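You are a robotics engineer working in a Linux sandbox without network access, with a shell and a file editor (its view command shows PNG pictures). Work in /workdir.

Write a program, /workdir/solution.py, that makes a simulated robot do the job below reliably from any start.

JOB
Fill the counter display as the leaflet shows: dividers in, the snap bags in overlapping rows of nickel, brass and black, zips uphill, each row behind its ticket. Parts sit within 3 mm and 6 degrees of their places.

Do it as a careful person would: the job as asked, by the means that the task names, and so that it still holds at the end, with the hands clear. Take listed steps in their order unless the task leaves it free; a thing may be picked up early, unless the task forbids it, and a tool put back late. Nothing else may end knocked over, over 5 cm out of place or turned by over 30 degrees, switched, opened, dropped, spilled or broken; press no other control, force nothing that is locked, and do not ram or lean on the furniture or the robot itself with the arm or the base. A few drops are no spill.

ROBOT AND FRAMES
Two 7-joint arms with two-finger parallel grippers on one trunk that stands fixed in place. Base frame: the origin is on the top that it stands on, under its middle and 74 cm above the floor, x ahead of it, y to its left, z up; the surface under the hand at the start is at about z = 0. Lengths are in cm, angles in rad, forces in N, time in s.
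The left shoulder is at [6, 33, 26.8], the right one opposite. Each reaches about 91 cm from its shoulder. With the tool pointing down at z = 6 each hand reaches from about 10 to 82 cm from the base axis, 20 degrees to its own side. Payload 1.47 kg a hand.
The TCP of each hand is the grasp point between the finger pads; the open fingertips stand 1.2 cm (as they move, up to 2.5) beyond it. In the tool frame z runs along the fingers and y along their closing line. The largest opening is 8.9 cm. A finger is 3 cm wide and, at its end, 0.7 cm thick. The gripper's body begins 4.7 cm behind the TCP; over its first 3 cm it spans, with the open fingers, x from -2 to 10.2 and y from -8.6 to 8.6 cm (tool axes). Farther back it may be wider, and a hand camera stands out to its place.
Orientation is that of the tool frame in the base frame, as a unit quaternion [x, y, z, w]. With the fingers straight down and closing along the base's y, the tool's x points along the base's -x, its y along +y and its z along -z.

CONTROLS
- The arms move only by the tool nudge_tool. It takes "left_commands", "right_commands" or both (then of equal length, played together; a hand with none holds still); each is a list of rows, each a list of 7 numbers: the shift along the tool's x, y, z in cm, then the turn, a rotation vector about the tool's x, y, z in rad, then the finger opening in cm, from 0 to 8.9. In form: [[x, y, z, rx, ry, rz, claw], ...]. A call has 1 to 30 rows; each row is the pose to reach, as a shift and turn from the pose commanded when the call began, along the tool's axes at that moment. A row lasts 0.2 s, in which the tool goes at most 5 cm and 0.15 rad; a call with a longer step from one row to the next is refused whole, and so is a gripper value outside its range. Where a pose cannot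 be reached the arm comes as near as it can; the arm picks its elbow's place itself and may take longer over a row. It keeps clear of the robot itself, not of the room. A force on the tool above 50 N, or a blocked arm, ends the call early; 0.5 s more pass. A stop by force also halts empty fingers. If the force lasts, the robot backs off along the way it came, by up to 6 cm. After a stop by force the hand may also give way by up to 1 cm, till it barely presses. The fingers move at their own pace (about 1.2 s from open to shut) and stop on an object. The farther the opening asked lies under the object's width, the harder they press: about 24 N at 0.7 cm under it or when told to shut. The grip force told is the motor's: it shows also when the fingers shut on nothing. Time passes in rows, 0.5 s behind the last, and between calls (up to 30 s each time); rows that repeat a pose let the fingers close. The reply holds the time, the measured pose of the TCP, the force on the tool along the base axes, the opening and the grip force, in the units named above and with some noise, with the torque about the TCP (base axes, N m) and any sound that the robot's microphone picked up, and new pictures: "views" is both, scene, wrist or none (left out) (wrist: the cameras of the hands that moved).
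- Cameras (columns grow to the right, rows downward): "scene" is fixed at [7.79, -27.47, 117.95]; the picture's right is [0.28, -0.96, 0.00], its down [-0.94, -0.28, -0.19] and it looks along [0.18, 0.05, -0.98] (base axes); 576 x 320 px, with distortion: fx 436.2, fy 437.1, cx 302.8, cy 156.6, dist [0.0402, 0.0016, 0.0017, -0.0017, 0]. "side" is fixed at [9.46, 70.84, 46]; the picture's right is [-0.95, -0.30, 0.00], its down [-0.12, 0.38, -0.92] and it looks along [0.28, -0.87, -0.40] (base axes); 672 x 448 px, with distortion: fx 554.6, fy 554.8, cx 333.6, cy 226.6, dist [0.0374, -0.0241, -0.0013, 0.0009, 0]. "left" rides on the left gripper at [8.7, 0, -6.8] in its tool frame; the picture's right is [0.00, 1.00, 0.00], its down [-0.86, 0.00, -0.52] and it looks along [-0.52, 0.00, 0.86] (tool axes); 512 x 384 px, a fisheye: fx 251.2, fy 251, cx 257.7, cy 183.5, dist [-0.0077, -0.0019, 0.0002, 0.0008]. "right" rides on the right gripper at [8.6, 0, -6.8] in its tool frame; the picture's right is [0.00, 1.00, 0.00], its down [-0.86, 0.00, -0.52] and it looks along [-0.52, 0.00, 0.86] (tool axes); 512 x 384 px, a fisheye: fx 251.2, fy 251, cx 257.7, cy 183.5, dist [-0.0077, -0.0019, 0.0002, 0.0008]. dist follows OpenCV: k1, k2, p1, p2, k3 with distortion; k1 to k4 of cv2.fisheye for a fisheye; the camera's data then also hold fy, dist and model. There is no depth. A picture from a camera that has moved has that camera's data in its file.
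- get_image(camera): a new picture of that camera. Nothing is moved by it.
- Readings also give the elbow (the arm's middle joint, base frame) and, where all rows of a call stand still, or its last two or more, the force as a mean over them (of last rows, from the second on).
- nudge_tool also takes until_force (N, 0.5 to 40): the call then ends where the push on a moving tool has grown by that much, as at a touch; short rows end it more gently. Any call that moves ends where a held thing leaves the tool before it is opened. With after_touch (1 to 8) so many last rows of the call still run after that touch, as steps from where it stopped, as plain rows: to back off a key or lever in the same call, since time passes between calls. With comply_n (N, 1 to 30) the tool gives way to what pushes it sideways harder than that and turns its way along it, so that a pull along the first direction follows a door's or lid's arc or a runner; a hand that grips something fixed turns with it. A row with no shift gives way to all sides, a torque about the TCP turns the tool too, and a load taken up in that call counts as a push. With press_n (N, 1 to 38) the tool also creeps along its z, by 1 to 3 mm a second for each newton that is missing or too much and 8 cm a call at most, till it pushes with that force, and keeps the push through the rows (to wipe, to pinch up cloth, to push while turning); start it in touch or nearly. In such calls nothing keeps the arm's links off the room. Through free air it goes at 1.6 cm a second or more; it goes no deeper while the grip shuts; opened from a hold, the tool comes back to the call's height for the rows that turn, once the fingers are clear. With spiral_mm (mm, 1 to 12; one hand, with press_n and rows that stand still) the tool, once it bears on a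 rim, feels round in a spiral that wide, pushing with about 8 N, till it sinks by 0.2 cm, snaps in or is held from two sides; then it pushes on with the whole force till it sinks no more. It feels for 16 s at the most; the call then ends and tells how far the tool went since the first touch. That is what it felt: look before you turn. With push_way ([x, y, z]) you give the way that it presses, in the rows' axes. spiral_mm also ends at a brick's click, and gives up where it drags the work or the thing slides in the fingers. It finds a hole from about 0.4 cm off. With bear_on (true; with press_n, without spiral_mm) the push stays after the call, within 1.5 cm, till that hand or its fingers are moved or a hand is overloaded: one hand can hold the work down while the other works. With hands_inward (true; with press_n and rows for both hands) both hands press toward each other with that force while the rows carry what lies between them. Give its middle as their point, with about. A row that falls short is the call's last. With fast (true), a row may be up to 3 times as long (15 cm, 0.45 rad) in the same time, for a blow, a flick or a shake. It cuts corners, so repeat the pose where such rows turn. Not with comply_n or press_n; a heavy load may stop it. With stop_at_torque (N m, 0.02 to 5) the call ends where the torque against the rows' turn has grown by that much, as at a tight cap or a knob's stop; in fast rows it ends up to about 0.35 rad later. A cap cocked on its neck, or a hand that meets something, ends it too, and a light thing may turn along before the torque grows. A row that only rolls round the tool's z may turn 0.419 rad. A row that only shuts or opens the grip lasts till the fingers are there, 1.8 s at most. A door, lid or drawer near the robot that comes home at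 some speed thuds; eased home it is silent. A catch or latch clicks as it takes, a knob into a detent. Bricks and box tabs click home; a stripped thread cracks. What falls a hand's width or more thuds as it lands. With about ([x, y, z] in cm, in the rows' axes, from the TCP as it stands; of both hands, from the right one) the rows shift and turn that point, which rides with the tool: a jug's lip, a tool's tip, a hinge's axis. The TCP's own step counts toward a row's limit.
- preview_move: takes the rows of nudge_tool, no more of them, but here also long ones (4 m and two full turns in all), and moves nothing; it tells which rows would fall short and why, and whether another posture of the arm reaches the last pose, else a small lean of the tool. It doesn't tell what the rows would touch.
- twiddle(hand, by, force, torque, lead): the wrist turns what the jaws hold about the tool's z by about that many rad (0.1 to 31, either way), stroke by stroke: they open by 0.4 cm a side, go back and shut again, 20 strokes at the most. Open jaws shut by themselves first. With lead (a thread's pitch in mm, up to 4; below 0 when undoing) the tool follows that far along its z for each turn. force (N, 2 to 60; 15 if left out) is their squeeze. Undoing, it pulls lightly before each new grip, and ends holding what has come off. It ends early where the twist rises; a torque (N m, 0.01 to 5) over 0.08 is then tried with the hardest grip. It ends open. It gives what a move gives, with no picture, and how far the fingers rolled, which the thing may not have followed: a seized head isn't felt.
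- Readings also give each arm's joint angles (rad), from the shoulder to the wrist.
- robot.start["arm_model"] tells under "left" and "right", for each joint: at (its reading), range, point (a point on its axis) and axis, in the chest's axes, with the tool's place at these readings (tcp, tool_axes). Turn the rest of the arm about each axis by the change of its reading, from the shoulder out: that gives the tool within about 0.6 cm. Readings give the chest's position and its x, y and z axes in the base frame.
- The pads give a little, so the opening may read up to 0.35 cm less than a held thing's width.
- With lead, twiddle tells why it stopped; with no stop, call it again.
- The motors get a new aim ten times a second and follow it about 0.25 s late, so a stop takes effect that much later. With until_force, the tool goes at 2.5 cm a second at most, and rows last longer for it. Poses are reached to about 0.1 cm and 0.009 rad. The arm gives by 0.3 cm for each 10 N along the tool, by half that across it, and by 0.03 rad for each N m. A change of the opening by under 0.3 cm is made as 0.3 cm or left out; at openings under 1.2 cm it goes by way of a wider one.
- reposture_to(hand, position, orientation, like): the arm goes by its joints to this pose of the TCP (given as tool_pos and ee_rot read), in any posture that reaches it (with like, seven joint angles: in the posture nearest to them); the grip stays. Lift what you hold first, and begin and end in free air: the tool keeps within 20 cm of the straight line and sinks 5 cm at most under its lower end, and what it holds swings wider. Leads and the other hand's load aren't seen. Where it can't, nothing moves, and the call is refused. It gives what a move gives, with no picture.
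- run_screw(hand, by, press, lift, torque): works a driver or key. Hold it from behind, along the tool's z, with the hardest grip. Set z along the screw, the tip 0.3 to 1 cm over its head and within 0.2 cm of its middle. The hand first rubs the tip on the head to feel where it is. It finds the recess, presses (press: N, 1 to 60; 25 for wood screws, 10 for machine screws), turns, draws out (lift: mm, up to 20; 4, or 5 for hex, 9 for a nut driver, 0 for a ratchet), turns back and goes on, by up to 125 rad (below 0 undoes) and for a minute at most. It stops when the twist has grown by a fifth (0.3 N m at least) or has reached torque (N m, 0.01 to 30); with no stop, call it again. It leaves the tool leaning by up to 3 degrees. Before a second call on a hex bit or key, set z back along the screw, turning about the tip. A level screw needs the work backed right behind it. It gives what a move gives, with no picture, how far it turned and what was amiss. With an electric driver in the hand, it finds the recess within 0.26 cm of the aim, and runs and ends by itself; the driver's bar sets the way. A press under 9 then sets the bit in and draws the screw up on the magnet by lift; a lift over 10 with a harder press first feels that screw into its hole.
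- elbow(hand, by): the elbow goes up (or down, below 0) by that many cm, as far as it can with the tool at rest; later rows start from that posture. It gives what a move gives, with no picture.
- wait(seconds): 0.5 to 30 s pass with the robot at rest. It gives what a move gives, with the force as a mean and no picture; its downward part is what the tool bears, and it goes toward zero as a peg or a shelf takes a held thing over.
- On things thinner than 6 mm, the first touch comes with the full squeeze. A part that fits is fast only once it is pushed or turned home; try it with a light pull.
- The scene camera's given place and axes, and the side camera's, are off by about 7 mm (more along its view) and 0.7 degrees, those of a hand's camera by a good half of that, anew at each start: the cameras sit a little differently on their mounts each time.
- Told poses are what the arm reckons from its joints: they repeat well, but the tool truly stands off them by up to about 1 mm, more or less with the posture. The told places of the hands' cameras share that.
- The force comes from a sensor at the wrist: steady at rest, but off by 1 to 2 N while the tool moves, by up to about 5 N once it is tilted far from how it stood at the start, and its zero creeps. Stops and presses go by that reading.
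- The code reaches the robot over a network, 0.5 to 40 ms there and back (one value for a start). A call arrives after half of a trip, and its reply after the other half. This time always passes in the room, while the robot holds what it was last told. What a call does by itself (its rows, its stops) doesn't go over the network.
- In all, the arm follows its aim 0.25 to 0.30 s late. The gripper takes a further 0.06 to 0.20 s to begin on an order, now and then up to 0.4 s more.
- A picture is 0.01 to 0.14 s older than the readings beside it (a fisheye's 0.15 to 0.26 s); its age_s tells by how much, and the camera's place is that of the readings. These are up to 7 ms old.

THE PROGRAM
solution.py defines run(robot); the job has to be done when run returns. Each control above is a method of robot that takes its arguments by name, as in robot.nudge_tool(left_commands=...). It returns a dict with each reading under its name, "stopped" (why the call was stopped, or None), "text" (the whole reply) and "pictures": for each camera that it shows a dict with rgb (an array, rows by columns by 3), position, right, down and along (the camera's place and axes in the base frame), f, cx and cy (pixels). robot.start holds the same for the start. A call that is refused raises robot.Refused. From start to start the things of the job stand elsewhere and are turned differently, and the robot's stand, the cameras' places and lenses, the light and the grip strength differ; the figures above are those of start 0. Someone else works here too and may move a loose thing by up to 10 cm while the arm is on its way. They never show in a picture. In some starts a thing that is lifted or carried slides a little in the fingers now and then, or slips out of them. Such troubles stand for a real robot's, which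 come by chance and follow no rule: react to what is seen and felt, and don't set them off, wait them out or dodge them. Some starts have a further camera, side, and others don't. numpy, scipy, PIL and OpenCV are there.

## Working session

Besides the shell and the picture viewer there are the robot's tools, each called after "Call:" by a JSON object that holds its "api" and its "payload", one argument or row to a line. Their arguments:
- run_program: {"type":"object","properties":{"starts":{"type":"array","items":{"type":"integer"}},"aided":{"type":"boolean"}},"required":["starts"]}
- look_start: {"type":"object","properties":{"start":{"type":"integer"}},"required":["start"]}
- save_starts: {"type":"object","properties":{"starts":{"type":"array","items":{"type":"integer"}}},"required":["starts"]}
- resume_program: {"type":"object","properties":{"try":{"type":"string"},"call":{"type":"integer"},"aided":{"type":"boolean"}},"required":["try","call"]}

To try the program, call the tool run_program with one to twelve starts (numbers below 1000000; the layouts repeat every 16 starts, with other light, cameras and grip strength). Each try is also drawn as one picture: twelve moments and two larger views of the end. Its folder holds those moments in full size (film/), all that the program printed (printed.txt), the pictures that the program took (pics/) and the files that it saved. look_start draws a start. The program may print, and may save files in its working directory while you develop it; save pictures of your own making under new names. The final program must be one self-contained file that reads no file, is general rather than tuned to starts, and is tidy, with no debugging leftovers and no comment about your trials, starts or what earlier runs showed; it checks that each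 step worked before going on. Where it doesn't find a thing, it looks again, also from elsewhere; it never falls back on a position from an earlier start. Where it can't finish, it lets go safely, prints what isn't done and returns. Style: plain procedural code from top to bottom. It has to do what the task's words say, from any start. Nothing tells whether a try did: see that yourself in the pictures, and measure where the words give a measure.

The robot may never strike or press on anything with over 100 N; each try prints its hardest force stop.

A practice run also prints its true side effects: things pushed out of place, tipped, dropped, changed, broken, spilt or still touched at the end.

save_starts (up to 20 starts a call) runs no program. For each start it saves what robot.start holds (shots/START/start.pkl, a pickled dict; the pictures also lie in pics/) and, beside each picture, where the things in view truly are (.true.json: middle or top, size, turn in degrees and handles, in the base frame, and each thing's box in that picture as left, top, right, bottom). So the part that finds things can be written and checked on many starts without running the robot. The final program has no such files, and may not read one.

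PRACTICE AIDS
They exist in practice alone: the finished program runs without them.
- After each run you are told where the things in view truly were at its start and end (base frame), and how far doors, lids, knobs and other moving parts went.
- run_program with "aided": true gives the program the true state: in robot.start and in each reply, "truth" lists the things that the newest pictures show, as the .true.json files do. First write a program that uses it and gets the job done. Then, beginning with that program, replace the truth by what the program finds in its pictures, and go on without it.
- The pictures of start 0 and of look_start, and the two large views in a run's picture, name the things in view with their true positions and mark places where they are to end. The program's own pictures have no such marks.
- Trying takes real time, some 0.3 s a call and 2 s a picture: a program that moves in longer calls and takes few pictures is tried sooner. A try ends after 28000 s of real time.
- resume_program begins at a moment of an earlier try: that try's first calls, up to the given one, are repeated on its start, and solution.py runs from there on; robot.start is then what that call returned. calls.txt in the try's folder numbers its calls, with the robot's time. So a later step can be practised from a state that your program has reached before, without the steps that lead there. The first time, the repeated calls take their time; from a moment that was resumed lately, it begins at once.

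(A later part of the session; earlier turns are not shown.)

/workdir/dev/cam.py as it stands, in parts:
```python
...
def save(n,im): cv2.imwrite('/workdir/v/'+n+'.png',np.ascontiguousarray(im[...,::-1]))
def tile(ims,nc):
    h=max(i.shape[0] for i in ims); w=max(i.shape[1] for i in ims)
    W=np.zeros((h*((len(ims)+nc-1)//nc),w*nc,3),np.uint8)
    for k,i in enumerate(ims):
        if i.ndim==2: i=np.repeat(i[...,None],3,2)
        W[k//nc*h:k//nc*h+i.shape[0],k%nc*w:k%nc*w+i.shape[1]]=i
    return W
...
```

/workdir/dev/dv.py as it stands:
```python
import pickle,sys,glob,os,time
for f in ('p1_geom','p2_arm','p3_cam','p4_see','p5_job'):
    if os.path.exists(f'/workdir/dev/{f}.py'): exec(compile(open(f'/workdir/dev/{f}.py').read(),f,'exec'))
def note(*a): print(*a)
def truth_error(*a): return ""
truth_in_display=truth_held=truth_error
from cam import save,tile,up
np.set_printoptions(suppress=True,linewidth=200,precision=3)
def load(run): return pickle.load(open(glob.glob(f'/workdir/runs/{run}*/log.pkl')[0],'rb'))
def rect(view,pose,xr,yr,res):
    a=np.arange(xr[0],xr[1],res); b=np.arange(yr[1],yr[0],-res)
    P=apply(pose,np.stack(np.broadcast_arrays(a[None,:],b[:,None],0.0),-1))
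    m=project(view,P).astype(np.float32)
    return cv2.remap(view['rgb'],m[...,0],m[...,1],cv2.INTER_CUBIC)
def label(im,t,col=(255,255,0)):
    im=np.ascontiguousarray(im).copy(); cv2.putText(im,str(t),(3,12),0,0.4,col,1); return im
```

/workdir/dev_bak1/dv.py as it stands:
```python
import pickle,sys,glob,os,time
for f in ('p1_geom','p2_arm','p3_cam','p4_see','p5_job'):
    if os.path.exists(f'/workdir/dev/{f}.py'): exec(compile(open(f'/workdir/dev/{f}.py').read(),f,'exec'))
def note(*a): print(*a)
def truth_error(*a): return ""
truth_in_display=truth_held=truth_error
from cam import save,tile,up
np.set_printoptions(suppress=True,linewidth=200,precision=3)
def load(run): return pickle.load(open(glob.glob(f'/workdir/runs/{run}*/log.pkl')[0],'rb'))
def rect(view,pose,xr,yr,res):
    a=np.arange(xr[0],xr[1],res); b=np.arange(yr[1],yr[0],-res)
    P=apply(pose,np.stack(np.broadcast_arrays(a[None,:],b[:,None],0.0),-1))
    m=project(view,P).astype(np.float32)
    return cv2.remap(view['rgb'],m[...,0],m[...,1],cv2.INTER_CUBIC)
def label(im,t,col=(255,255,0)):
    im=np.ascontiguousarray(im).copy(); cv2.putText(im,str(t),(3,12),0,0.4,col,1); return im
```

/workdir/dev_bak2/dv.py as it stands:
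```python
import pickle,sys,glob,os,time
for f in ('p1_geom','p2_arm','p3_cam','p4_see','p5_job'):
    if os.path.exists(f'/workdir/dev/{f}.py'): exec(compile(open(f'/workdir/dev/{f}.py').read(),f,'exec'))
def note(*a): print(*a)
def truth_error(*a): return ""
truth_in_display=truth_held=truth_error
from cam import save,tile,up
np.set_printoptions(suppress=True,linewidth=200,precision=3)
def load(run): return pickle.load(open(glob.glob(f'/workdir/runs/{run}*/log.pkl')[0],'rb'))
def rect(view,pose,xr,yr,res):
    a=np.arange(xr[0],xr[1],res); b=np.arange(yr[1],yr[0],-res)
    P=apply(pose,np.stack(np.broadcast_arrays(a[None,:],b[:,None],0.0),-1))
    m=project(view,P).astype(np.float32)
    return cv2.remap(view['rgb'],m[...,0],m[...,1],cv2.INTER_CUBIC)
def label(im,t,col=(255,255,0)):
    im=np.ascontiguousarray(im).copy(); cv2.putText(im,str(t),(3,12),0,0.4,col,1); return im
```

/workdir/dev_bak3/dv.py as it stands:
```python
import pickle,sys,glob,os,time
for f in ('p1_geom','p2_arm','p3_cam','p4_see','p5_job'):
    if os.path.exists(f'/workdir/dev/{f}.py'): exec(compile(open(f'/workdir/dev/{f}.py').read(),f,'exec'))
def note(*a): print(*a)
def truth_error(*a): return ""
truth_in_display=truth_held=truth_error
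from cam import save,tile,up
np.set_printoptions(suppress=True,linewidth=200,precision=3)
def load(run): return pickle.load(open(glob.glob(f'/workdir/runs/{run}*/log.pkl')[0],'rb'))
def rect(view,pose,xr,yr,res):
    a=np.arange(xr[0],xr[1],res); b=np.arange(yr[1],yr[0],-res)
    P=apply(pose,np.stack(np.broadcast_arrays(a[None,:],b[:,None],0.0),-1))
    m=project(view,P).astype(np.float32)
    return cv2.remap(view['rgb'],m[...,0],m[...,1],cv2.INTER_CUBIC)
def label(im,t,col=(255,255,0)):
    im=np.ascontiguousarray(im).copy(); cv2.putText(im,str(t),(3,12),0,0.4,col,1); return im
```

Call:
{"api": "run_program", "payload": {
  "starts": [21,26,18],
  "aided": true
}}

```text
start 21: the program ran to its end; ended at 544 s after 409 calls; force stops 0; side effects: none; picture: runs/018_start21/film.png
truly, at the start (base frame, cm): counter display middle [33.0, -19.9, 2.3], turned -89.0 degrees; nickel snap bag middle [16.9, -6.1, 0.9], turned 177.0 degrees; nickel snap bag middle [37.6, 9.1, 0.9], turned -104.0 degrees; nickel snap bag middle [17.0, -60.4, 0.9], turned 118.0 degrees; brass snap bag middle [10.6, 12.6, 0.9], turned -116.0 degrees; brass snap bag middle [36.9, -2.5, 0.9], turned -81.0 degrees; brass snap bag middle [20.4, -40.4, 0.9], turned -96.0 degrees; black snap bag middle [25.3, 11.5, 0.9], turned -88.0 degrees; black snap bag middle [24.8, 19.2, 0.9], turned -88.0 degrees; black snap bag middle [18.1, -50.8, 0.9], turned -73.0 degrees; row divider middle [40.1, -45.4, 2.7], turned 2.0 degrees; row divider middle [43.7, -45.3, 2.7], turned 2.0 degrees; nickel ticket middle [32.5, -57.6, 2.2], turned -93.0 degrees; brass ticket middle [33.2, -42.1, 2.2], turned -93.0 degrees; black ticket middle [32.8, -49.8, 2.2], turned -93.0 degrees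; counter display leaflet middle [60.7, -26.7, 13.3], turned -83.0 degrees
truly, at the end (base frame, cm): counter display middle [33.0, -19.9, 2.3], turned -89.0 degrees; nickel snap bag middle [33.6, -11.6, 3.2], turned -89.0 degrees; nickel snap bag middle [27.8, -11.8, 3.2], turned -89.0 degrees; nickel snap bag middle [39.4, -11.6, 3.2], turned -89.0 degrees; brass snap bag middle [27.9, -19.9, 3.2], turned -89.0 degrees; brass snap bag middle [33.7, -19.9, 3.2], turned -89.0 degrees; brass snap bag middle [39.5, -19.8, 3.2], turned -89.0 degrees; black snap bag middle [33.8, -28.1, 3.2], turned -89.0 degrees; black snap bag middle [28.0, -28.2, 3.2], turned -89.0 degrees; black snap bag middle [39.6, -28.1, 3.2], turned -89.0 degrees; row divider middle [33.9, -15.8, 2.9], turned 90.0 degrees; row divider middle [31.5, -24.0, 4.0], turned 90.0 degrees; nickel ticket middle [22.4, -11.8, 2.4], turned -89.0 degrees; brass ticket middle [22.5, -20.0, 2.4], turned -89.0 degrees; black ticket middle [22.6, -28.3, 2.4], turned -89.0 degrees; cloth fence middle [14.5, 83.0, 0.5], turned -90.0 degrees
real 904 s, 82 pictures, 14 done

start 26: the program ran to its end; ended at 623 s after 472 calls; force stops 0; side effects: none; picture: runs/018_start26/film.png
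truly, at the start (base frame, cm): counter display middle [26.9, -20.4, 2.3], turned -96.0 degrees; nickel snap bag middle [22.5, -2.1, 0.9], turned 91.0 degrees; nickel snap bag middle [37.2, 8.6, 0.9], turned -94.0 degrees; nickel snap bag middle [21.1, -57.6, 0.9], turned -81.0 degrees; brass snap bag middle [22.9, 19.7, 0.9], turned -74.0 degrees; brass snap bag middle [33.7, -1.9, 0.9], turned -89.0 degrees; brass snap bag middle [19.4, -39.9, 0.9], turned -73.0 degrees; black snap bag middle [14.2, 7.4, 0.9], turned 121.0 degrees; black snap bag middle [48.8, 14.6, 0.9], turned -83.0 degrees; black snap bag middle [20.4, -50.1, 0.9], turned 89.0 degrees; row divider middle [41.3, -48.4, 2.7], turned -7.0 degrees; row divider middle [44.8, -48.8, 2.7], turned -7.0 degrees; nickel ticket middle [32.8, -55.4, 2.2], turned -94.0 degrees; brass ticket middle [33.9, -39.9, 2.2], turned -94.0 degrees; black ticket middle [33.4, -47.7, 2.2], turned -94.0 degrees; counter display leaflet middle [64.1, -21.8, 13.3], turned -94.0 degrees
truly, at the end (base frame, cm): counter display middle [26.9, -20.4, 2.3], turned -96.0 degrees; nickel snap bag middle [22.8, -11.5, 3.2], turned -96.0 degrees; nickel snap bag middle [28.6, -12.2, 3.2], turned -96.0 degrees; nickel snap bag middle [34.3, -12.8, 3.2], turned -96.0 degrees; brass snap bag middle [27.6, -20.4, 3.2], turned -96.0 degrees; brass snap bag middle [33.4, -21.0, 3.2], turned -96.0 degrees; brass snap bag middle [21.9, -19.8, 3.2], turned -96.0 degrees; black snap bag middle [26.7, -28.6, 3.2], turned -96.0 degrees; black snap bag middle [20.9, -28.1, 3.2], turned -96.0 degrees; black snap bag middle [32.5, -29.2, 3.2], turned -96.0 degrees; row divider middle [28.2, -16.4, 2.9], turned 84.0 degrees; row divider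 middle [26.2, -24.3, 3.9], turned 84.0 degrees; nickel ticket middle [32.6, -55.4, 2.2], turned -95.0 degrees; brass ticket middle [16.5, -19.2, 2.4], turned -96.0 degrees; black ticket middle [33.0, -48.6, 1.7], turned -111.0 degrees; cloth fence middle [14.5, 83.0, 0.5], turned -90.0 degrees
Not finished: no black ticket can be found and reached
real 1043 s, 103 pictures, 12 done

start 18: the program ran to its end; ended at 274 s after 191 calls; force stops 0; side effects: none; picture: runs/018_start18/film.png
truly, at the start (base frame, cm): counter display middle [35.9, -18.2, 2.3], turned -172.0 degrees; nickel snap bag middle [14.7, -9.3, 0.9], turned -113.0 degrees; nickel snap bag middle [47.1, 6.9, 0.9], turned -98.0 degrees; nickel snap bag middle [19.9, -57.7, 0.9], turned -78.0 degrees; brass snap bag middle [17.5, 16.5, 0.9], turned -103.0 degrees; brass snap bag middle [34.3, -0.7, 0.9], turned -91.0 degrees; brass snap bag middle [21.2, -36.8, 0.9], turned -84.0 degrees; black snap bag middle [18.6, 4.6, 0.9], turned -75.0 degrees; black snap bag middle [37.9, 16.5, 0.9], turned -123.0 degrees; black snap bag middle [22.2, -46.1, 0.9], turned -125.0 degrees; row divider middle [46.1, -48.2, 2.7], turned 31.0 degrees; row divider middle [49.2, -46.4, 2.7], turned 31.0 degrees; nickel ticket middle [33.9, -53.0, 2.2], turned -86.0 degrees; brass ticket middle [33.0, -37.4, 2.2], turned -86.0 degrees; black ticket middle [33.4, -45.2, 2.2], turned -86.0 degrees; counter display leaflet middle [64.1, -12.3, 13.3], turned -88.0 degrees
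truly, at the end (base frame, cm): counter display middle [35.9, -18.2, 2.3], turned -172.0 degrees; nickel snap bag middle [14.7, -9.3, 0.9], turned -113.0 degrees; nickel snap bag middle [44.6, 0.7, 0.9], turned -100.0 degrees; nickel snap bag middle [19.9, -57.7, 0.9], turned -78.0 degrees; brass snap bag middle [17.5, 16.5, 0.9], turned -103.0 degrees; brass snap bag middle [34.3, -0.7, 0.9], turned -91.0 degrees; brass snap bag middle [21.2, -36.8, 0.9], turned -84.0 degrees; black snap bag middle [18.6, 4.6, 0.9], turned -75.0 degrees; black snap bag middle [37.9, 16.5, 0.9], turned -123.0 degrees; black snap bag middle [22.2, -46.1, 0.9], turned -125.0 degrees; row divider middle [40.2, -18.5, 2.9], turned 8.0 degrees; row divider middle [32.0, -19.7, 2.9], turned 8.0 degrees; nickel ticket middle [33.9, -53.0, 2.2], turned -86.0 degrees; brass ticket middle [33.0, -37.4, 2.2], turned -86.0 degrees; black ticket middle [33.4, -45.2, 2.2], turned -86.0 degrees; counter display leaflet middle [64.1, -12.3, 13.3], turned -88.0 degrees
Not finished: no nickel bag can be found and reached
real 487 s, 37 pictures, 2 done
```

```bash
cd /workdir; for s in 21 26 18; do echo == $s; grep -v -E "  (plate|pile|display|flap|route)" runs/018_start$s/notes.txt | cut -c1-210 | grep -v -E "guesses|lower short 0\.[0-2]" ; done | head -220
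```

```text
== 21
[2|15] leaflet 0.80 [ 61.50 -27.39   0.00] -84.0
[6|34] calibrated right 2 [ 0.49  0.15  0.72 -0.00  0.00  0.00] [ 33.01 -19.87   0.00] -89.6716140882351
[7|38] divider at [ 40.12 -45.41   0.00] plan ('right', array([ 0.00,  0.00, -1.00]), array([-0.35, -0.21,  0.00,  2.57,  0.00,  0.79,  1.19]))
[8|49]   gripped 0.28 24.7 [0.0, -0.3, 0.2]
[9|54]   held 0.90 18 [0.00 0.02 0.01] [-0.01  0.04 -0.25] 0.28 TRUE [0.10 0.04 0.01] tilt 0
[10|56]   held 1.00 20 [0.00 0.02 0.01] [-0.01  0.04 -0.25] 0.28 TRUE [ 0.04  0.09 -0.00] tilt 0
[11|66]   misfit 1.00 [-0.07  0.04 -0.20] [-0.15  0.39  0.06] TRUE [-4.09  0.83  2.90] yaw -179 tilt 0
[12|70] divider at [ 43.78 -47.61   0.00] plan ('right', array([ 0.00,  0.00, -1.00]), array([-0.37, -0.08,  0.00,  2.42, -0.00,  0.79,  1.18]))
[13|80]   gripped 0.32 25.5 [-0.3, 0.0, 0.0]
[14|85]   held 0.65 13 [0.00 0.02 0.00] [-0.01  0.02 -0.24] 0.28 TRUE [2.41 0.05 0.02] tilt 0
[15|87]   held 0.70 14 [0.00 0.02 0.00] [-0.01  0.02 -0.22] 0.28 TRUE [ 2.46  0.07 -0.01] tilt 0
[15|92]   lower short 1.76 [0.0, -0.1, -0.6]
[15|93]   lower short 1.36 [-0.1, -0.2, -0.2]
[15|94]   lower short 1.06 [0.1, -0.2, -0.4]
[15|95]   lower short 0.98 [-0.3, 0.3, 0.3]
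[16|99]   misfit 0.81 [ 0.28 -0.02 -0.03] [-0.45  0.17 -0.15] TRUE [ 4.09 -1.53  4.00] yaw -179 tilt 7
[18|106] nickel bag at [ 17.86 -59.86   0.00] plan ('right', array([-0.00, -0.35, -0.94]), array([-1.39, -0.30,  0.00,  2.75,  0.46,  0.86, -2.20]))
[19|122]   gripped 4.76 15.9 [0.3, -0.3, -0.2]
[20|125]   held 0.59 -0.20 4.76 TRUE [ 0.01 -0.02 -0.06] tilt 1
[22|138]   misfit 0.68 [-0.05  0.45 -0.00] [-0.00 -0.00 -1.00] TRUE [-8.26  6.46  3.20] yaw 1 tilt 22
[23|147] brass bag at [ 19.46 -40.23   0.00] plan ('right', array([ 0.00, -0.19, -0.98]), array([-1.96, -0.72,  1.20,  2.72, -2.50, -1.00,  1.92]))
[24|163]   gripped 4.76 16.5 [-0.3, 0.1, 2.6]
[25|166]   held 0.27 0.45 4.76 TRUE [ 0.06  0.05 -0.07] tilt 1
[26|177]   lower short -0.02 [-0.4, -0.1, -0.1]
[27|181]   misfit 0.65 [0.00 0.65 0.00] [0.00 0.00 2.00] TRUE [-0.05  6.50  3.20] yaw 1 tilt 22
[28|187] black bag at [ 17.25 -51.07   0.00] plan ('right', array([-0.00, -0.35, -0.94]), array([-0.70, -0.57,  0.00,  2.93, -0.35,  1.02,  2.38]))
[29|204]   gripped 4.8 16.7 [-0.4, -0.5, 1.9]
[30|207]   held 0.53 -0.15 4.8 TRUE [-0.08 -0.17 -0.10] tilt 1
[30|208] REFUSED reposture_to it found no way there; nothing moved [-0.72 -0.64  0.03  2.90 -0.31  1.11  2.34] [-0.90  0.09  1.18  2.22  2.17 -0.72  1.08] [ 49.79 -38.78  20.62]
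[30|210] REFUSED reposture_to it found no way there; nothing moved [-0.78 -0.27  0.57  2.56  0.92  0.19  1.71] [-0.90  0.09  1.18  2.22  2.17 -0.72  1.08] [ 49.79 -38.78  20.62]
[30|210] REFUSED reposture_to it found no way there; nothing moved [-0.78 -0.27  0.57  2.56  0.92  0.19  1.71] [-0.84 -0.09  0.88  2.39  1.55 -0.26  1.39] [ 56.23 -45.13  24.45]
[30|213] REFUSED reposture_to it found no way there; nothing moved [-0.81 -0.10  0.84  2.42  1.46 -0.26  1.49] [-0.90  0.09  1.18  2.22  2.17 -0.72  1.08] [ 49.79 -38.78  20.62]
[32|225]   misfit 0.64 [-0.15  0.45  0.00] [-0.00  0.00 -3.00] TRUE [8.25 6.54 3.20] yaw 1 tilt 22
[33|229] nickel bag at [16.95 -4.86  0.00] plan ('right', array([-0.00, -0.19, -0.98]), array([-0.60, -0.76,  1.33,  2.60, -2.00, -1.00,  1.56]))
[34|244]   gripped 4.8 16.8 [0.3, -0.2, 1.1]
[35|248]   held 0.59 0.00 4.8 TRUE [-0.02  0.23 -0.08] tilt 1
[37|264]   misfit 0.47 [-0.25  0.50  0.00] [-0.00 -0.00  2.00] TRUE [-8.29  0.68  3.20] yaw 0 tilt 22
[38|270] brass bag at [36.04 -2.60  0.00] plan ('right', array([-0.00, -0.35, -0.94]), array([ 0.70,  0.28,  0.00,  2.03,  0.18,  1.15, -2.75]))
[39|285]   gripped 4.8 16.5 [-0.3, -0.2, 1.5]
[40|289]   held 0.46 -0.05 4.8 TRUE [ 0.10 -0.09 -0.07] tilt 1
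[42|301]   misfit 0.57 [0.00 0.65 0.00] [-0.00  0.00  1.00] TRUE [-0.10  0.70  3.20] yaw 1 tilt 22
[43|304] black bag at [24.21 11.65  0.00] plan ('right', array([-0.00, -0.35, -0.94]), array([ 1.04,  0.34,  0.00,  1.96,  0.35,  1.06, -2.33]))
[44|313]   gripped 4.76 16.8 [0.2, 0.1, 1.5]
[45|317]   held 0.51 -0.05 4.76 TRUE [ 0.08  0.10 -0.08] tilt 1
[46|324]   lower short 2.34 [-0.1, -0.3, -0.3]
[47|329]   misfit 0.49 [-0.40  0.40  0.00] [ 0.00 -0.00  1.00] TRUE [8.11 0.74 3.20] yaw 1 tilt 22
[48|333] nickel bag at [36.52  9.51  0.00] plan ('right', array([-0.00, -0.35, -0.94]), array([ 0.81,  0.45,  0.00,  1.81,  0.36,  1.08, -2.25]))
[49|342]   gripped 4.8 16.8 [-0.1, 0.0, 1.4]
[50|345]   held 0.61 0.00 4.8 TRUE [ 0.02  0.08 -0.08] tilt 1
[52|357]   misfit 0.48 [-0.10  0.30  0.00] [-0.00 -0.00  1.00] TRUE [-8.13 -5.16  3.20] yaw 1 tilt 22
[53|360] brass bag at [ 9.59 13.06  0.00] plan ('right', array([-0.00, -0.35, -0.94]), array([ 1.36,  0.12,  0.00,  2.32,  0.56,  0.70, -1.79]))
[54|370]   gripped 4.8 16.4 [0.3, 0.7, 1.2]
[55|373]   held 0.45 0.10 4.8 TRUE [ 0.04  0.06 -0.05] tilt 1
[57|384]   misfit 0.62 [-0.05  0.60  0.00] [ 0.00 -0.00  1.00] TRUE [-0.03 -5.10  3.20] yaw -0 tilt 22
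[58|388] black bag at [23.63 19.28  0.00] plan ('right', array([-0.00, -0.35, -0.94]), array([ 1.11,  0.54,  0.00,  1.66,  0.35,  1.14, -2.25]))
[59|397]   gripped 4.76 16.2 [-0.1, -0.1, 1.4]
[60|401]   held 0.58 0.05 4.76 TRUE [ 0.00  0.18 -0.10] tilt 1
[60|401] REFUSED reposture_to it found no way there; nothing moved [ 1.06  0.51  0.06  1.64  0.31  1.18 -2.21] [-1.15 -0.57  1.03  2.63 -2.50 -0.91 -0.62] [ 27.41 -28.17  12.75]
[60|404] REFUSED reposture_to it found no way there; nothing moved [ 0.12 -0.03  0.38  2.13 -1.09  0.15 -1.42] [-1.15 -0.57  1.03  2.63 -2.50 -0.91 -0.62] [ 27.41 -28.17  12.75]
[60|404] REFUSED reposture_to it found no way there; nothing moved [ 0.12 -0.03  0.38  2.13 -1.09  0.15 -1.42] [-0.51 -0.30  0.71  2.38 -1.80 -0.38 -1.02] [48.65 -9.17 27.14]
[62|417]   misfit 0.49 [-0.30  0.35  0.00] [-0.00 -0.00  1.00] TRUE [ 8.24 -5.09  3.20] yaw 0 tilt 22
[65|427] brass ticket at [ 26.34 -47.23   0.00] plan ('right', array([ 0.00,  0.00, -1.00]), array([ 0.96, -0.53, -1.25,  2.51,  2.50, -0.93, -1.81]))
[66|439]   gripped 0.2 24.2 [-0.3, -0.3, 0.1]
[67|445]   held 1.00 4 [ 0.00 -0.03 -0.00] [ 0.02 -0.00 -0.19] 0.2 TRUE [ 0.07 -0.04  0.01] tilt 0
[68|447]   held 1.00 4 [ 0.00 -0.02 -0.00] [ 0.01 -0.00 -0.16] 0.2 TRUE [0.05 0.03 0.02] tilt 0
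[69|456]   misfit 1.00 [ 0.00 -0.00 -0.00] [ 0.00 -0.00  0.07] TRUE [  0.01 -10.50   2.40] yaw 0 tilt 0
[71|462] black ticket at [ 29.39 -54.41   0.00] plan ('right', array([ 0.00,  0.00, -1.00]), array([-0.74, -0.37,  0.00,  2.72,  0.00,  0.79,  0.39]))
[72|474]   gripped 0.2 24.7 [-0.4, -0.3, -0.1]
[72|476] REFUSED reposture_to it found no way there; nothing moved [-0.71 -0.39 -0.05  2.72 -0.02  0.81  0.42] [ 1.57 -0.72 -0.87  2.77  2.50 -0.99 -0.36] [ 20.98 -28.22  12.91]
[72|479] REFUSED reposture_to it found no way there; nothing moved [ 0.45 -0.56 -0.48  2.75  1.19 -0.11  0.07] [ 1.57 -0.72 -0.87  2.77  2.50 -0.99 -0.36] [ 20.98 -28.22  12.91]
[72|479] REFUSED reposture_to it found no way there; nothing moved [ 0.45 -0.56 -0.48  2.75  1.19 -0.11  0.07] [ 1.01 -0.64 -0.68  2.76  1.84 -0.55 -0.14] [ 41.93 -34.65  18.32]
[73|483]   held 1.00 4 [-0.03 -0.04 -0.00] [ 0.04 -0.00 -0.25] 0.2 TRUE [ 0.02 -0.05  0.04] tilt 0
[74|486]   held 1.00 4 [-0.02 -0.03 -0.00] [ 0.04 -0.00 -0.22] 0.2 TRUE [ 0.05 -0.04  0.06] tilt 0
[74|489]   lower short 1.01 [-1.4, -0.1, -0.3]
[74|490]   lower short 1.05 [-0.8, 0.1, 1.1]
[74|490] STOP nudge_tool stopped in row 2 (right hand): it sank and bears again, or is held from two sides; the commanded pose is now the measured one
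[74|490]   spiral [-0.09 -0.05 -1.06] 7.0
[75|501]   misfit 0.40 [-0.01 -0.19  0.00] [ 0.05 -0.05 -3.87] TRUE [  8.39 -10.41   2.40] yaw 1 tilt 0
[77|509] nickel ticket at [ 31.85 -61.61   0.00] plan ('right', array([ 0.00,  0.00, -1.00]), array([-0.84, -0.13,  0.00,  2.50,  0.00,  0.77,  0.32]))
[78|519]   gripped 0.2 24.3 [-0.4, -0.5, 0.1]
[79|526]   held 0.00 0 [ 0.27  0.12 -0.00] [-0.05  0.01  0.80] 0.2 TRUE [ 0.23  0.02 -0.01] tilt 0
[80|528]   held 0.00 0 [0.22 0.17 0.00] [-0.19  0.02  1.18] 0.2 TRUE [ 0.25 -0.01  0.06] tilt 0
[80|531]   lower short 1.13 [-0.1, -0.2, 0.6]
[80|532]   lower short 1.13 [-0.6, 0.0, 0.6]
[80|532] STOP nudge_tool stopped in row 2 (right hand): it sank and bears again, or is held from two sides; the commanded pose is now the measured one
[80|532]   spiral [-0.08  0.20 -1.09] 3.699999999999932
[81|540]   misfit 1.00 [-0.00 -0.01 -0.00] [ 0.00  0.00 -0.29] TRUE [ -8.20 -10.52   2.40] yaw 0 tilt 0
== 26
[3|22] leaflet 0.91 [ 64.30 -21.64   0.00] -93.0
[7|41] calibrated right 3 [ 0.12 -0.34  0.64 -0.00  0.00  0.00] [ 26.97 -20.36   0.00] -96.7558999130151
[8|46] divider at [ 41.25 -48.57   0.00] plan ('right', array([ 0.00,  0.00, -1.00]), array([-0.42, -0.14,  0.00,  2.49,  0.00,  0.79,  1.28]))
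[9|56]   gripped 0.29 19.0 [0.2, 0.1, -0.1]
[10|61]   held 1.00 21 [ 0.01 -0.00  0.00] [ 0.00  0.02 -0.46] 0.29 TRUE [ 0.10  0.00 -0.00] tilt 0
[11|64]   held 1.00 21 [ 0.01 -0.00 -0.45] [ 0.00  0.00 -0.45] 0.29 TRUE [ 0.06  0.02 -0.55] tilt 0
[12|73]   misfit 1.00 [-0.06  0.02  0.02] [-0.14 -0.07  0.07] TRUE [-4.14  0.92  2.90] yaw -179 tilt 0
[13|77] divider at [ 44.71 -50.00   0.00] plan ('right', array([ 0.20,  0.00, -0.98]), array([-0.51,  0.03,  0.00,  2.28,  0.23,  0.92,  1.04]))
[14|87]   gripped 0.29 19.2 [-0.1, 0.2, 0.2]
[15|92]   held 0.85 17 [-0.00 -0.00  0.00] [ 0.00  0.02 -0.46] 0.29 TRUE [1.12 0.04 0.02] tilt 0
[16|94]   held 0.70 14 [-0.00 -0.00  0.00] [ 0.00  0.02 -0.44] 0.29 TRUE [ 1.16  0.05 -0.00] tilt 0
[16|99]   lower short 1.98 [0.0, -0.2, -0.3]
[16|100]   lower short 1.79 [0.5, -0.2, -0.2]
[16|100]   insert failed (0, 0)
[17|104]   held 0.70 14 [ 0.00 -0.00 -0.00] [ 0.00 -0.03 -0.48] 0.29 TRUE [ 1.16 -0.00  0.08] tilt 3
[17|110]   lower short 1.53 [0.3, 0.2, -0.1]
[17|111]   lower short 1.37 [0.0, -0.4, 0.0]
[17|111]   insert failed (0.15, 0)
[18|115]   held 0.75 15 [ 0.01 -0.01 -0.01] [ 0.00 -0.06 -0.55] 0.29 TRUE [ 1.20 -0.04  0.13] tilt 5
[18|120]   lower short 1.50 [0.5, 0.1, 0.6]
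[18|121]   lower short 1.50 [0.3, -0.2, 0.4]
[18|121]   insert failed (-0.15, 0)
[19|125]   held 0.75 15 [-0.00 -0.01 -1.00] [ 0.00  0.00 -0.54] 0.29 TRUE [ 1.16  0.02 -0.36] tilt 6
[19|130]   lower short 0.58 [0.4, 1.3, -0.3]
[19|131]   lower short 0.50 [1.7, 1.8, -0.1]
[20|135]   misfit 0.87 [-0.00  0.01 -0.00] [-0.26 -0.00  0.13] TRUE [ 4.05 -0.23  3.90] yaw -179 tilt 6
[21|139] nickel bag at [ 20.13 -57.74   0.00] plan ('right', array([-0.00, -0.19, -0.98]), array([-0.94, -0.35,  0.00,  2.77, -0.23,  0.82,  2.23]))
[22|149]   gripped 4.75 20.7 [0.6, -0.9, 2.7]
[23|153]   held 0.48 -0.15 4.75 TRUE [-0.06 -0.03 -0.10] tilt 1
[23|154] REFUSED reposture_to it found no way there; nothing moved [-0.92 -0.41 -0.01  2.74 -0.22  0.92  2.22] [-0.41  0.10  1.16  2.49  1.87 -0.57  1.76] [ 45.55 -20.73  13.61]
[23|156] REFUSED reposture_to it found no way there; nothing moved [-0.63 -0.15  0.54  2.62  0.80  0.16  2.01] [-0.41  0.10  1.16  2.49  1.87 -0.57  1.76] [ 45.55 -20.73  13.61]
[25|170]   misfit 0.62 [-0.25  0.50 -0.00] [-0.00 -0.00 -1.00] TRUE [-8.42  6.45  3.20] yaw 1 tilt 22
[26|173] brass bag at [32.81 -1.87  0.00] plan ('right', array([-0.00, -0.35, -0.94]), array([ 0.73,  0.20,  0.00,  2.15,  0.26,  1.09, -2.60]))
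[27|188]   gripped 4.75 20.4 [0.5, -0.3, 0.7]
[28|192]   held 0.42 0.00 4.75 TRUE [-0.01 -0.06 -0.07] tilt 1
[30|203]   misfit 0.44 [0.00 0.70 0.00] [-0.00 -0.00  4.00] TRUE [-0.16  6.53  3.20] yaw 1 tilt 22
[31|207] black bag at [ 21.41 -50.13   0.00] plan ('right', array([ 0.00, -0.19, -0.98]), array([ 0.36, -0.61, -1.04,  2.70,  2.50, -0.72, -0.14]))
[32|220]   gripped 4.75 20.4 [-0.5, 0.7, 0.1]
[33|224]   held 0.48 -0.15 4.75 TRUE [ 0.02 -0.03 -0.02] tilt 1
[35|236]   misfit 0.51 [ 0.10 -0.10  0.00] [0.00 0.00 6.00] TRUE [8.09 6.59 3.20] yaw 1 tilt 22
[36|241] nickel bag at [36.20  8.69  0.00] plan ('right', array([-0.00, -0.35, -0.94]), array([ 0.82,  0.47,  0.00,  1.76,  0.31,  1.16, -2.40]))
[37|251]   gripped 4.75 20.0 [0.4, -1.3, 3.1]
[38|255]   held 0.55 -0.10 4.75 TRUE [-0.02 -0.03 -0.11] tilt 1
[40|266]   misfit 0.46 [-0.20  0.40  0.00] [-0.00  0.00  1.00] TRUE [-8.34  0.73  3.20] yaw 1 tilt 21
[41|270] brass bag at [21.99 19.48  0.00] plan ('right', array([-0.00, -0.35, -0.94]), array([ 1.16,  0.59,  0.00,  1.57,  0.28,  1.24, -2.42]))
[42|281]   gripped 4.75 19.7 [0.5, -0.3, 0.4]
[43|285]   held 0.35 0.05 4.75 TRUE [ 0.02 -0.15 -0.04] tilt 1
[45|296]   misfit 0.53 [-0.05  0.60  0.00] [0.00 0.00 1.00] TRUE [-0.08  0.70  3.20] yaw 1 tilt 21
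[46|300] black bag at [15.05  8.00  0.00] plan ('right', array([-0.00, -0.35, -0.94]), array([ 1.44,  0.31,  0.23,  2.09,  2.50, -0.69, -1.53]))
[47|312]   gripped 4.75 20.2 [0.0, 0.6, 0.3]
[48|315]   held 0.53 -0.00 4.75 TRUE [ 0.01  0.01 -0.05] tilt 1
[48|316] REFUSED reposture_to it found no way there; nothing moved [ 1.73  0.27 -0.13  2.05  2.70 -0.70 -1.74] [ 1.54 -0.59 -0.96  2.67  2.50 -0.92  1.20] [ 26.19 -28.56  12.77]
[50|330]   misfit 0.42 [ 0.20  0.40 -0.00] [0.00 0.00 1.00] TRUE [8.17 0.75 3.20] yaw 1 tilt 23
[51|336] nickel bag at [23.48 -2.01  0.00] plan ('right', array([-0.00, -0.35, -0.94]), array([ 1.20, -0.24,  0.00,  2.73, -0.62,  0.60,  1.70]))
[52|346]   gripped 4.75 20.0 [-0.6, -0.4, 3.4]
[53|349]   held 0.60 -0.15 4.75 TRUE [-0.04 -0.14 -0.06] tilt 1
[55|364]   misfit 0.48 [-0.30  0.25  0.00] [0.00 0.00 1.00] TRUE [-8.36 -5.12  3.20] yaw 1 tilt 22
[57|377] brass bag at [ 18.55 -40.15   0.00] plan ('right', array([-0.00, -0.35, -0.94]), array([ 1.46, -0.53, -1.40,  2.68,  2.50, -1.08,  0.34]))
[58|390]   gripped 4.75 20.1 [0.3, -0.7, 3.6]
[59|395]   held 0.27 0.00 4.73 TRUE [-0.04 -0.10 -0.11] tilt 0
[61|408]   misfit 0.53 [-0.05  0.50  0.00] [0.00 0.00 3.00] TRUE [ 0.00 -5.04  3.20] yaw 1 tilt 22
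[62|414] black bag at [47.86 14.43  0.00] plan None
[64|427]   gripped 4.75 20.2 [-0.3, -1.3, 2.1]
[65|431]   held 0.39 -0.20 4.75 TRUE [-0.01 -0.06 -0.18] tilt 1
[65|431]   relay to [36.20  8.64  0.00]
[66|444] black bag at [36.41  8.59  0.00] plan ('right', array([-0.00, -0.68, -0.73]), array([ 0.68,  0.74,  0.00,  1.41,  0.50,  1.58, -2.51]))
[67|458]   missed 4.15
[67|461] SETBACK the fingers missed the black bag
[69|466] black bag at [31.01  7.95  0.00] plan ('right', array([-0.00, -0.68, -0.73]), array([ 0.74,  0.58,  0.00,  1.69,  0.55,  1.45, -2.51]))
[70|475]   gripped 4.75 20.0 [0.7, -0.5, 2.3]
[71|479]   held 0.54 -0.00 4.75 TRUE [ 0.01 -0.05 -0.08] tilt 1
[73|490]   misfit 0.48 [ 0.35  0.25 -0.00] [ 0.00  0.00 -1.00] TRUE [ 8.34 -5.06  3.20] yaw 1 tilt 22
[75|504] brass ticket at [ 34.05 -39.91   0.00] plan ('right', array([ 0.25,  0.00, -0.97]), array([-0.05, -0.49,  0.00,  2.81, -0.33,  0.85, -1.32]))
[76|516]   gripped 0.19 18.1 [0.3, -0.4, -0.5]
[77|521]   held 1.00 3 [0.08 0.02 0.00] [ 0.00  0.00 -0.15] 0.19 TRUE [ 0.05 -0.01  0.07] tilt 1
[78|523]   held 1.00 3 [0.05 0.02 0.00] [ 0.01  0.00 -0.15] 0.19 TRUE [ 0.06 -0.04  0.05] tilt 0
[78|527]   lower short 0.90 [-0.4, -0.2, 0.2]
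[78|528]   lower short 0.90 [-0.1, -0.5, -0.2]
[78|528] STOP nudge_tool stopped in row 2 (right hand): it sank and bears again, or is held from two sides; the commanded pose is now the measured one
[78|528]   spiral [-0.03  0.02 -1.02] 3.2000000000000455
[79|535]   misfit 1.00 [-0.00  0.03 -0.00] [-0.01  0.00  0.00] TRUE [  0.01 -10.47   2.40] yaw 1 tilt 0
[81|541] black ticket at [ 33.48 -47.71   0.00] plan ('right', array([ 0.48,  0.00, -0.88]), array([-0.13, -0.42,  0.00,  2.79, -0.67,  0.88, -1.11]))
[82|550]   gripped 0.19 18.5 [0.3, -0.7, -1.0]
[82|552] STOP reposture_to stopped (right hand): the held thing left the tool; the commanded pose is now the measured one
[82|554] SETBACK the black ticket slipped out of the fingers
[82|554] SLIP black ticket tool [ 32.80 -40.82  13.62] lifts 14
[82|554]    after scene [('black ticket', [33.0, -48.6, 1.7], -111.0, 90)]
[82|554]    after right [('black ticket', [33.0, -48.6, 1.7], -111.0, 90)]
[84|562] sweep (0, 0) ['0.72 (39,-27)']
[86|568] sweep (4, 28) ['0.58 (35,-7)']
[88|575] sweep (4, -28) ['0.57 (35,-63)']
[90|583] sweep (-14, 36) ['0.57 (26,8)', '0.44 (20,2)']
[93|593] sweep (-14, -36) ['0.64 (6,-68)', '0.45 (4,-71)', '0.43 (-1,-64)']
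[96|604] sweep (18, -34) ['0.75 (31,-58)', '0.45 (28,-58)']
[99|614] sweep (18, 30) ['0.64 (49,-5)', '0.42 (40,-5)']
[102|624] sweep (-16, 0) []
== 18
[2|18] leaflet 0.90 [ 64.30 -13.07   0.00] -90.0
[6|37] calibrated right 4 [ 0.34  0.24 -0.62 -0.00  0.00  0.00] [ 35.99 -18.27   0.00] -171.43348185720942
[7|41] divider at [ 46.17 -48.31   0.00] plan ('right', array([ 0.00,  0.00, -1.00]), array([-0.36,  0.00,  0.00,  2.33, -0.00,  0.80,  0.66]))
[8|52]   gripped 0.28 24.9 [0.2, 0.1, -0.1]
[9|58]   held 1.00 21 [0.02 0.04 0.01] [-0.01  0.05  0.29] 0.28 TRUE [ 0.10  0.02 -0.04] tilt 0
[10|60]   held 0.95 20 [0.02 0.04 0.01] [-0.01  0.05  0.28] 0.28 TRUE [ 0.07  0.02 -0.04] tilt 0
[11|69]   misfit 1.00 [ 0.00 -0.08 -0.03] [-0.31  0.06 -0.05] TRUE [-4.21  0.93  2.90] yaw 179 tilt 0
[12|74] divider at [ 49.29 -46.53   0.00] plan ('right', array([ 0.00,  0.00, -1.00]), array([-0.30,  0.07,  0.00,  2.25, -0.00,  0.82,  0.72]))
[13|84]   gripped 0.28 25.0 [0.1, 0.2, 0.2]
[14|90]   held 0.95 20 [0.03 0.05 0.01] [-0.01  0.04  0.31] 0.28 TRUE [ 0.05  0.02 -0.01] tilt 0
[15|92]   held 1.00 21 [0.03 0.04 0.00] [-0.01  0.04  0.26] 0.28 TRUE [ 0.03  0.04 -0.05] tilt 0
[16|102]   misfit 1.00 [-0.03 -0.04  0.00] [ 0.08 -0.01  0.13] TRUE [4.08 0.91 2.90] yaw 180 tilt 0
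[18|108] nickel bag at [46.25  6.92  0.00] plan ('right', array([-0.00, -0.19, -0.98]), array([ 0.72,  0.56,  0.00,  1.63,  0.16,  1.09, -2.37]))
[19|124]   gripped 4.76 17.2 [0.4, 0.4, 0.3]
[20|127]   held 0.55 2.25 4.76 TRUE [-0.01 -0.15 -0.06] tilt 1
[20|127] SETBACK the nickel bag hangs off its middle
[21|138] nickel bag at [46.11  7.03  0.00] plan ('right', array([-0.00, -0.19, -0.98]), array([ 0.73,  0.56,  0.00,  1.63,  0.16,  1.09, -2.36]))
[22|148]   gripped 4.76 17.0 [-0.5, -0.3, 3.1]
[23|151]   held 0.55 2.25 4.76 TRUE [-0.00 -0.04 -0.16] tilt 1
[23|151] SETBACK the nickel bag hangs off its middle
[24|161] nickel bag at [46.19  7.05  0.00] plan ('right', array([-0.00, -0.19, -0.98]), array([ 0.73,  0.56,  0.00,  1.62,  0.16,  1.09, -2.37]))
[25|171]   gripped 4.76 16.7 [0.2, 0.1, 0.6]
[26|174]   held 0.55 2.25 4.76 TRUE [-0.07 -0.11 -0.10] tilt 1
[26|174] SETBACK the nickel bag hangs off its middle
[27|185] nickel bag at [46.16  7.03  0.00] plan ('right', array([-0.00, -0.19, -0.98]), array([ 0.73,  0.56,  0.00,  1.63,  0.16,  1.09, -2.36]))
[27|195]   lower short 0.65 [-0.1, -0.4, 1.2]
[27|196]   lower short 0.65 [-0.3, -0.3, 1.3]
[27|196]   drag [-2.49 -6.01  0.00] [ 0.05  0.01 -0.15] [-0.8, -0.7, 3.6]
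[27|200]   dragged [-0.1, 1.1, 4.0]
[28|205] nickel bag at [43.70  0.96  0.00] plan ('right', array([-0.00, -0.19, -0.98]), array([ 0.67,  0.38,  0.00,  1.91,  0.17,  0.99, -2.41]))
[29|216]   gripped 4.76 17.1 [0.3, 0.0, 0.6]
[30|219]   held 0.56 2.30 4.76 TRUE [-0.04 -0.02 -0.09] tilt 1
[30|219] SETBACK the nickel bag hangs off its middle
[31|229] nickel bag at [43.69  0.94  0.00] plan ('right', array([-0.00, -0.19, -0.98]), array([ 0.67,  0.37,  0.00,  1.91,  0.17,  0.99, -2.41]))
```

```bash
cd /workdir
grep -E "^\[(12|13|14)\|" runs/018_start21/notes.txt | cut -c1-150;  grep -E "^\[(13|14)\|" runs/018_start26/notes.txt | cut -c1-150; cd dev; cat > a57.py <<'E'
exec(open('dv.py').read())
A=load('018_start21'); B=load('018_start26'); C=load('018_start18')
ims=[label(l[i]['view']['rgb'],i) for l,i in ((A,12),(A,13),(A,15),(B,13),(C,20),(B,85))]
save('a',tile(ims,3))
E
python3 a57.py
```

```text
[12|70]   plate 0.83 10 [ 43.78 -47.61  -0.00] err [-2.31 -0.10] -0.7
[12|70] divider at [ 43.78 -47.61   0.00] plan ('right', array([ 0.00,  0.00, -1.00]), array([-0.37, -0.08,  0.00,  2.42, -0.00,  0.79,  1.18]))
[13|74]   plate 0.81 13 [ 43.74 -47.61  -0.00] err [-2.31 -0.05] -0.6
[13|80]   gripped 0.32 25.5 [-0.3, 0.0, 0.0]
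[14|85]   held 0.65 13 [0.00 0.02 0.00] [-0.01  0.02 -0.24] 0.28 TRUE [2.41 0.05 0.02] tilt 0
[14|85]   display 0.96 [ 33.04 -19.84   0.05] -89.64
[13|77]   plate 0.91 10 [ 44.71 -50.00  -0.00] err [-1.20 -0.06] -0.3
[13|77] divider at [ 44.71 -50.00   0.00] plan ('right', array([ 0.20,  0.00, -0.98]), array([-0.51,  0.03,  0.00,  2.28,  0.23,  0.92,  1.04]))
[14|81]   plate 0.93 14 [ 44.66 -49.99  -0.00] err [-1.20 -0.01] -0.3
[14|87]   gripped 0.29 19.2 [-0.1, 0.2, 0.2]
```

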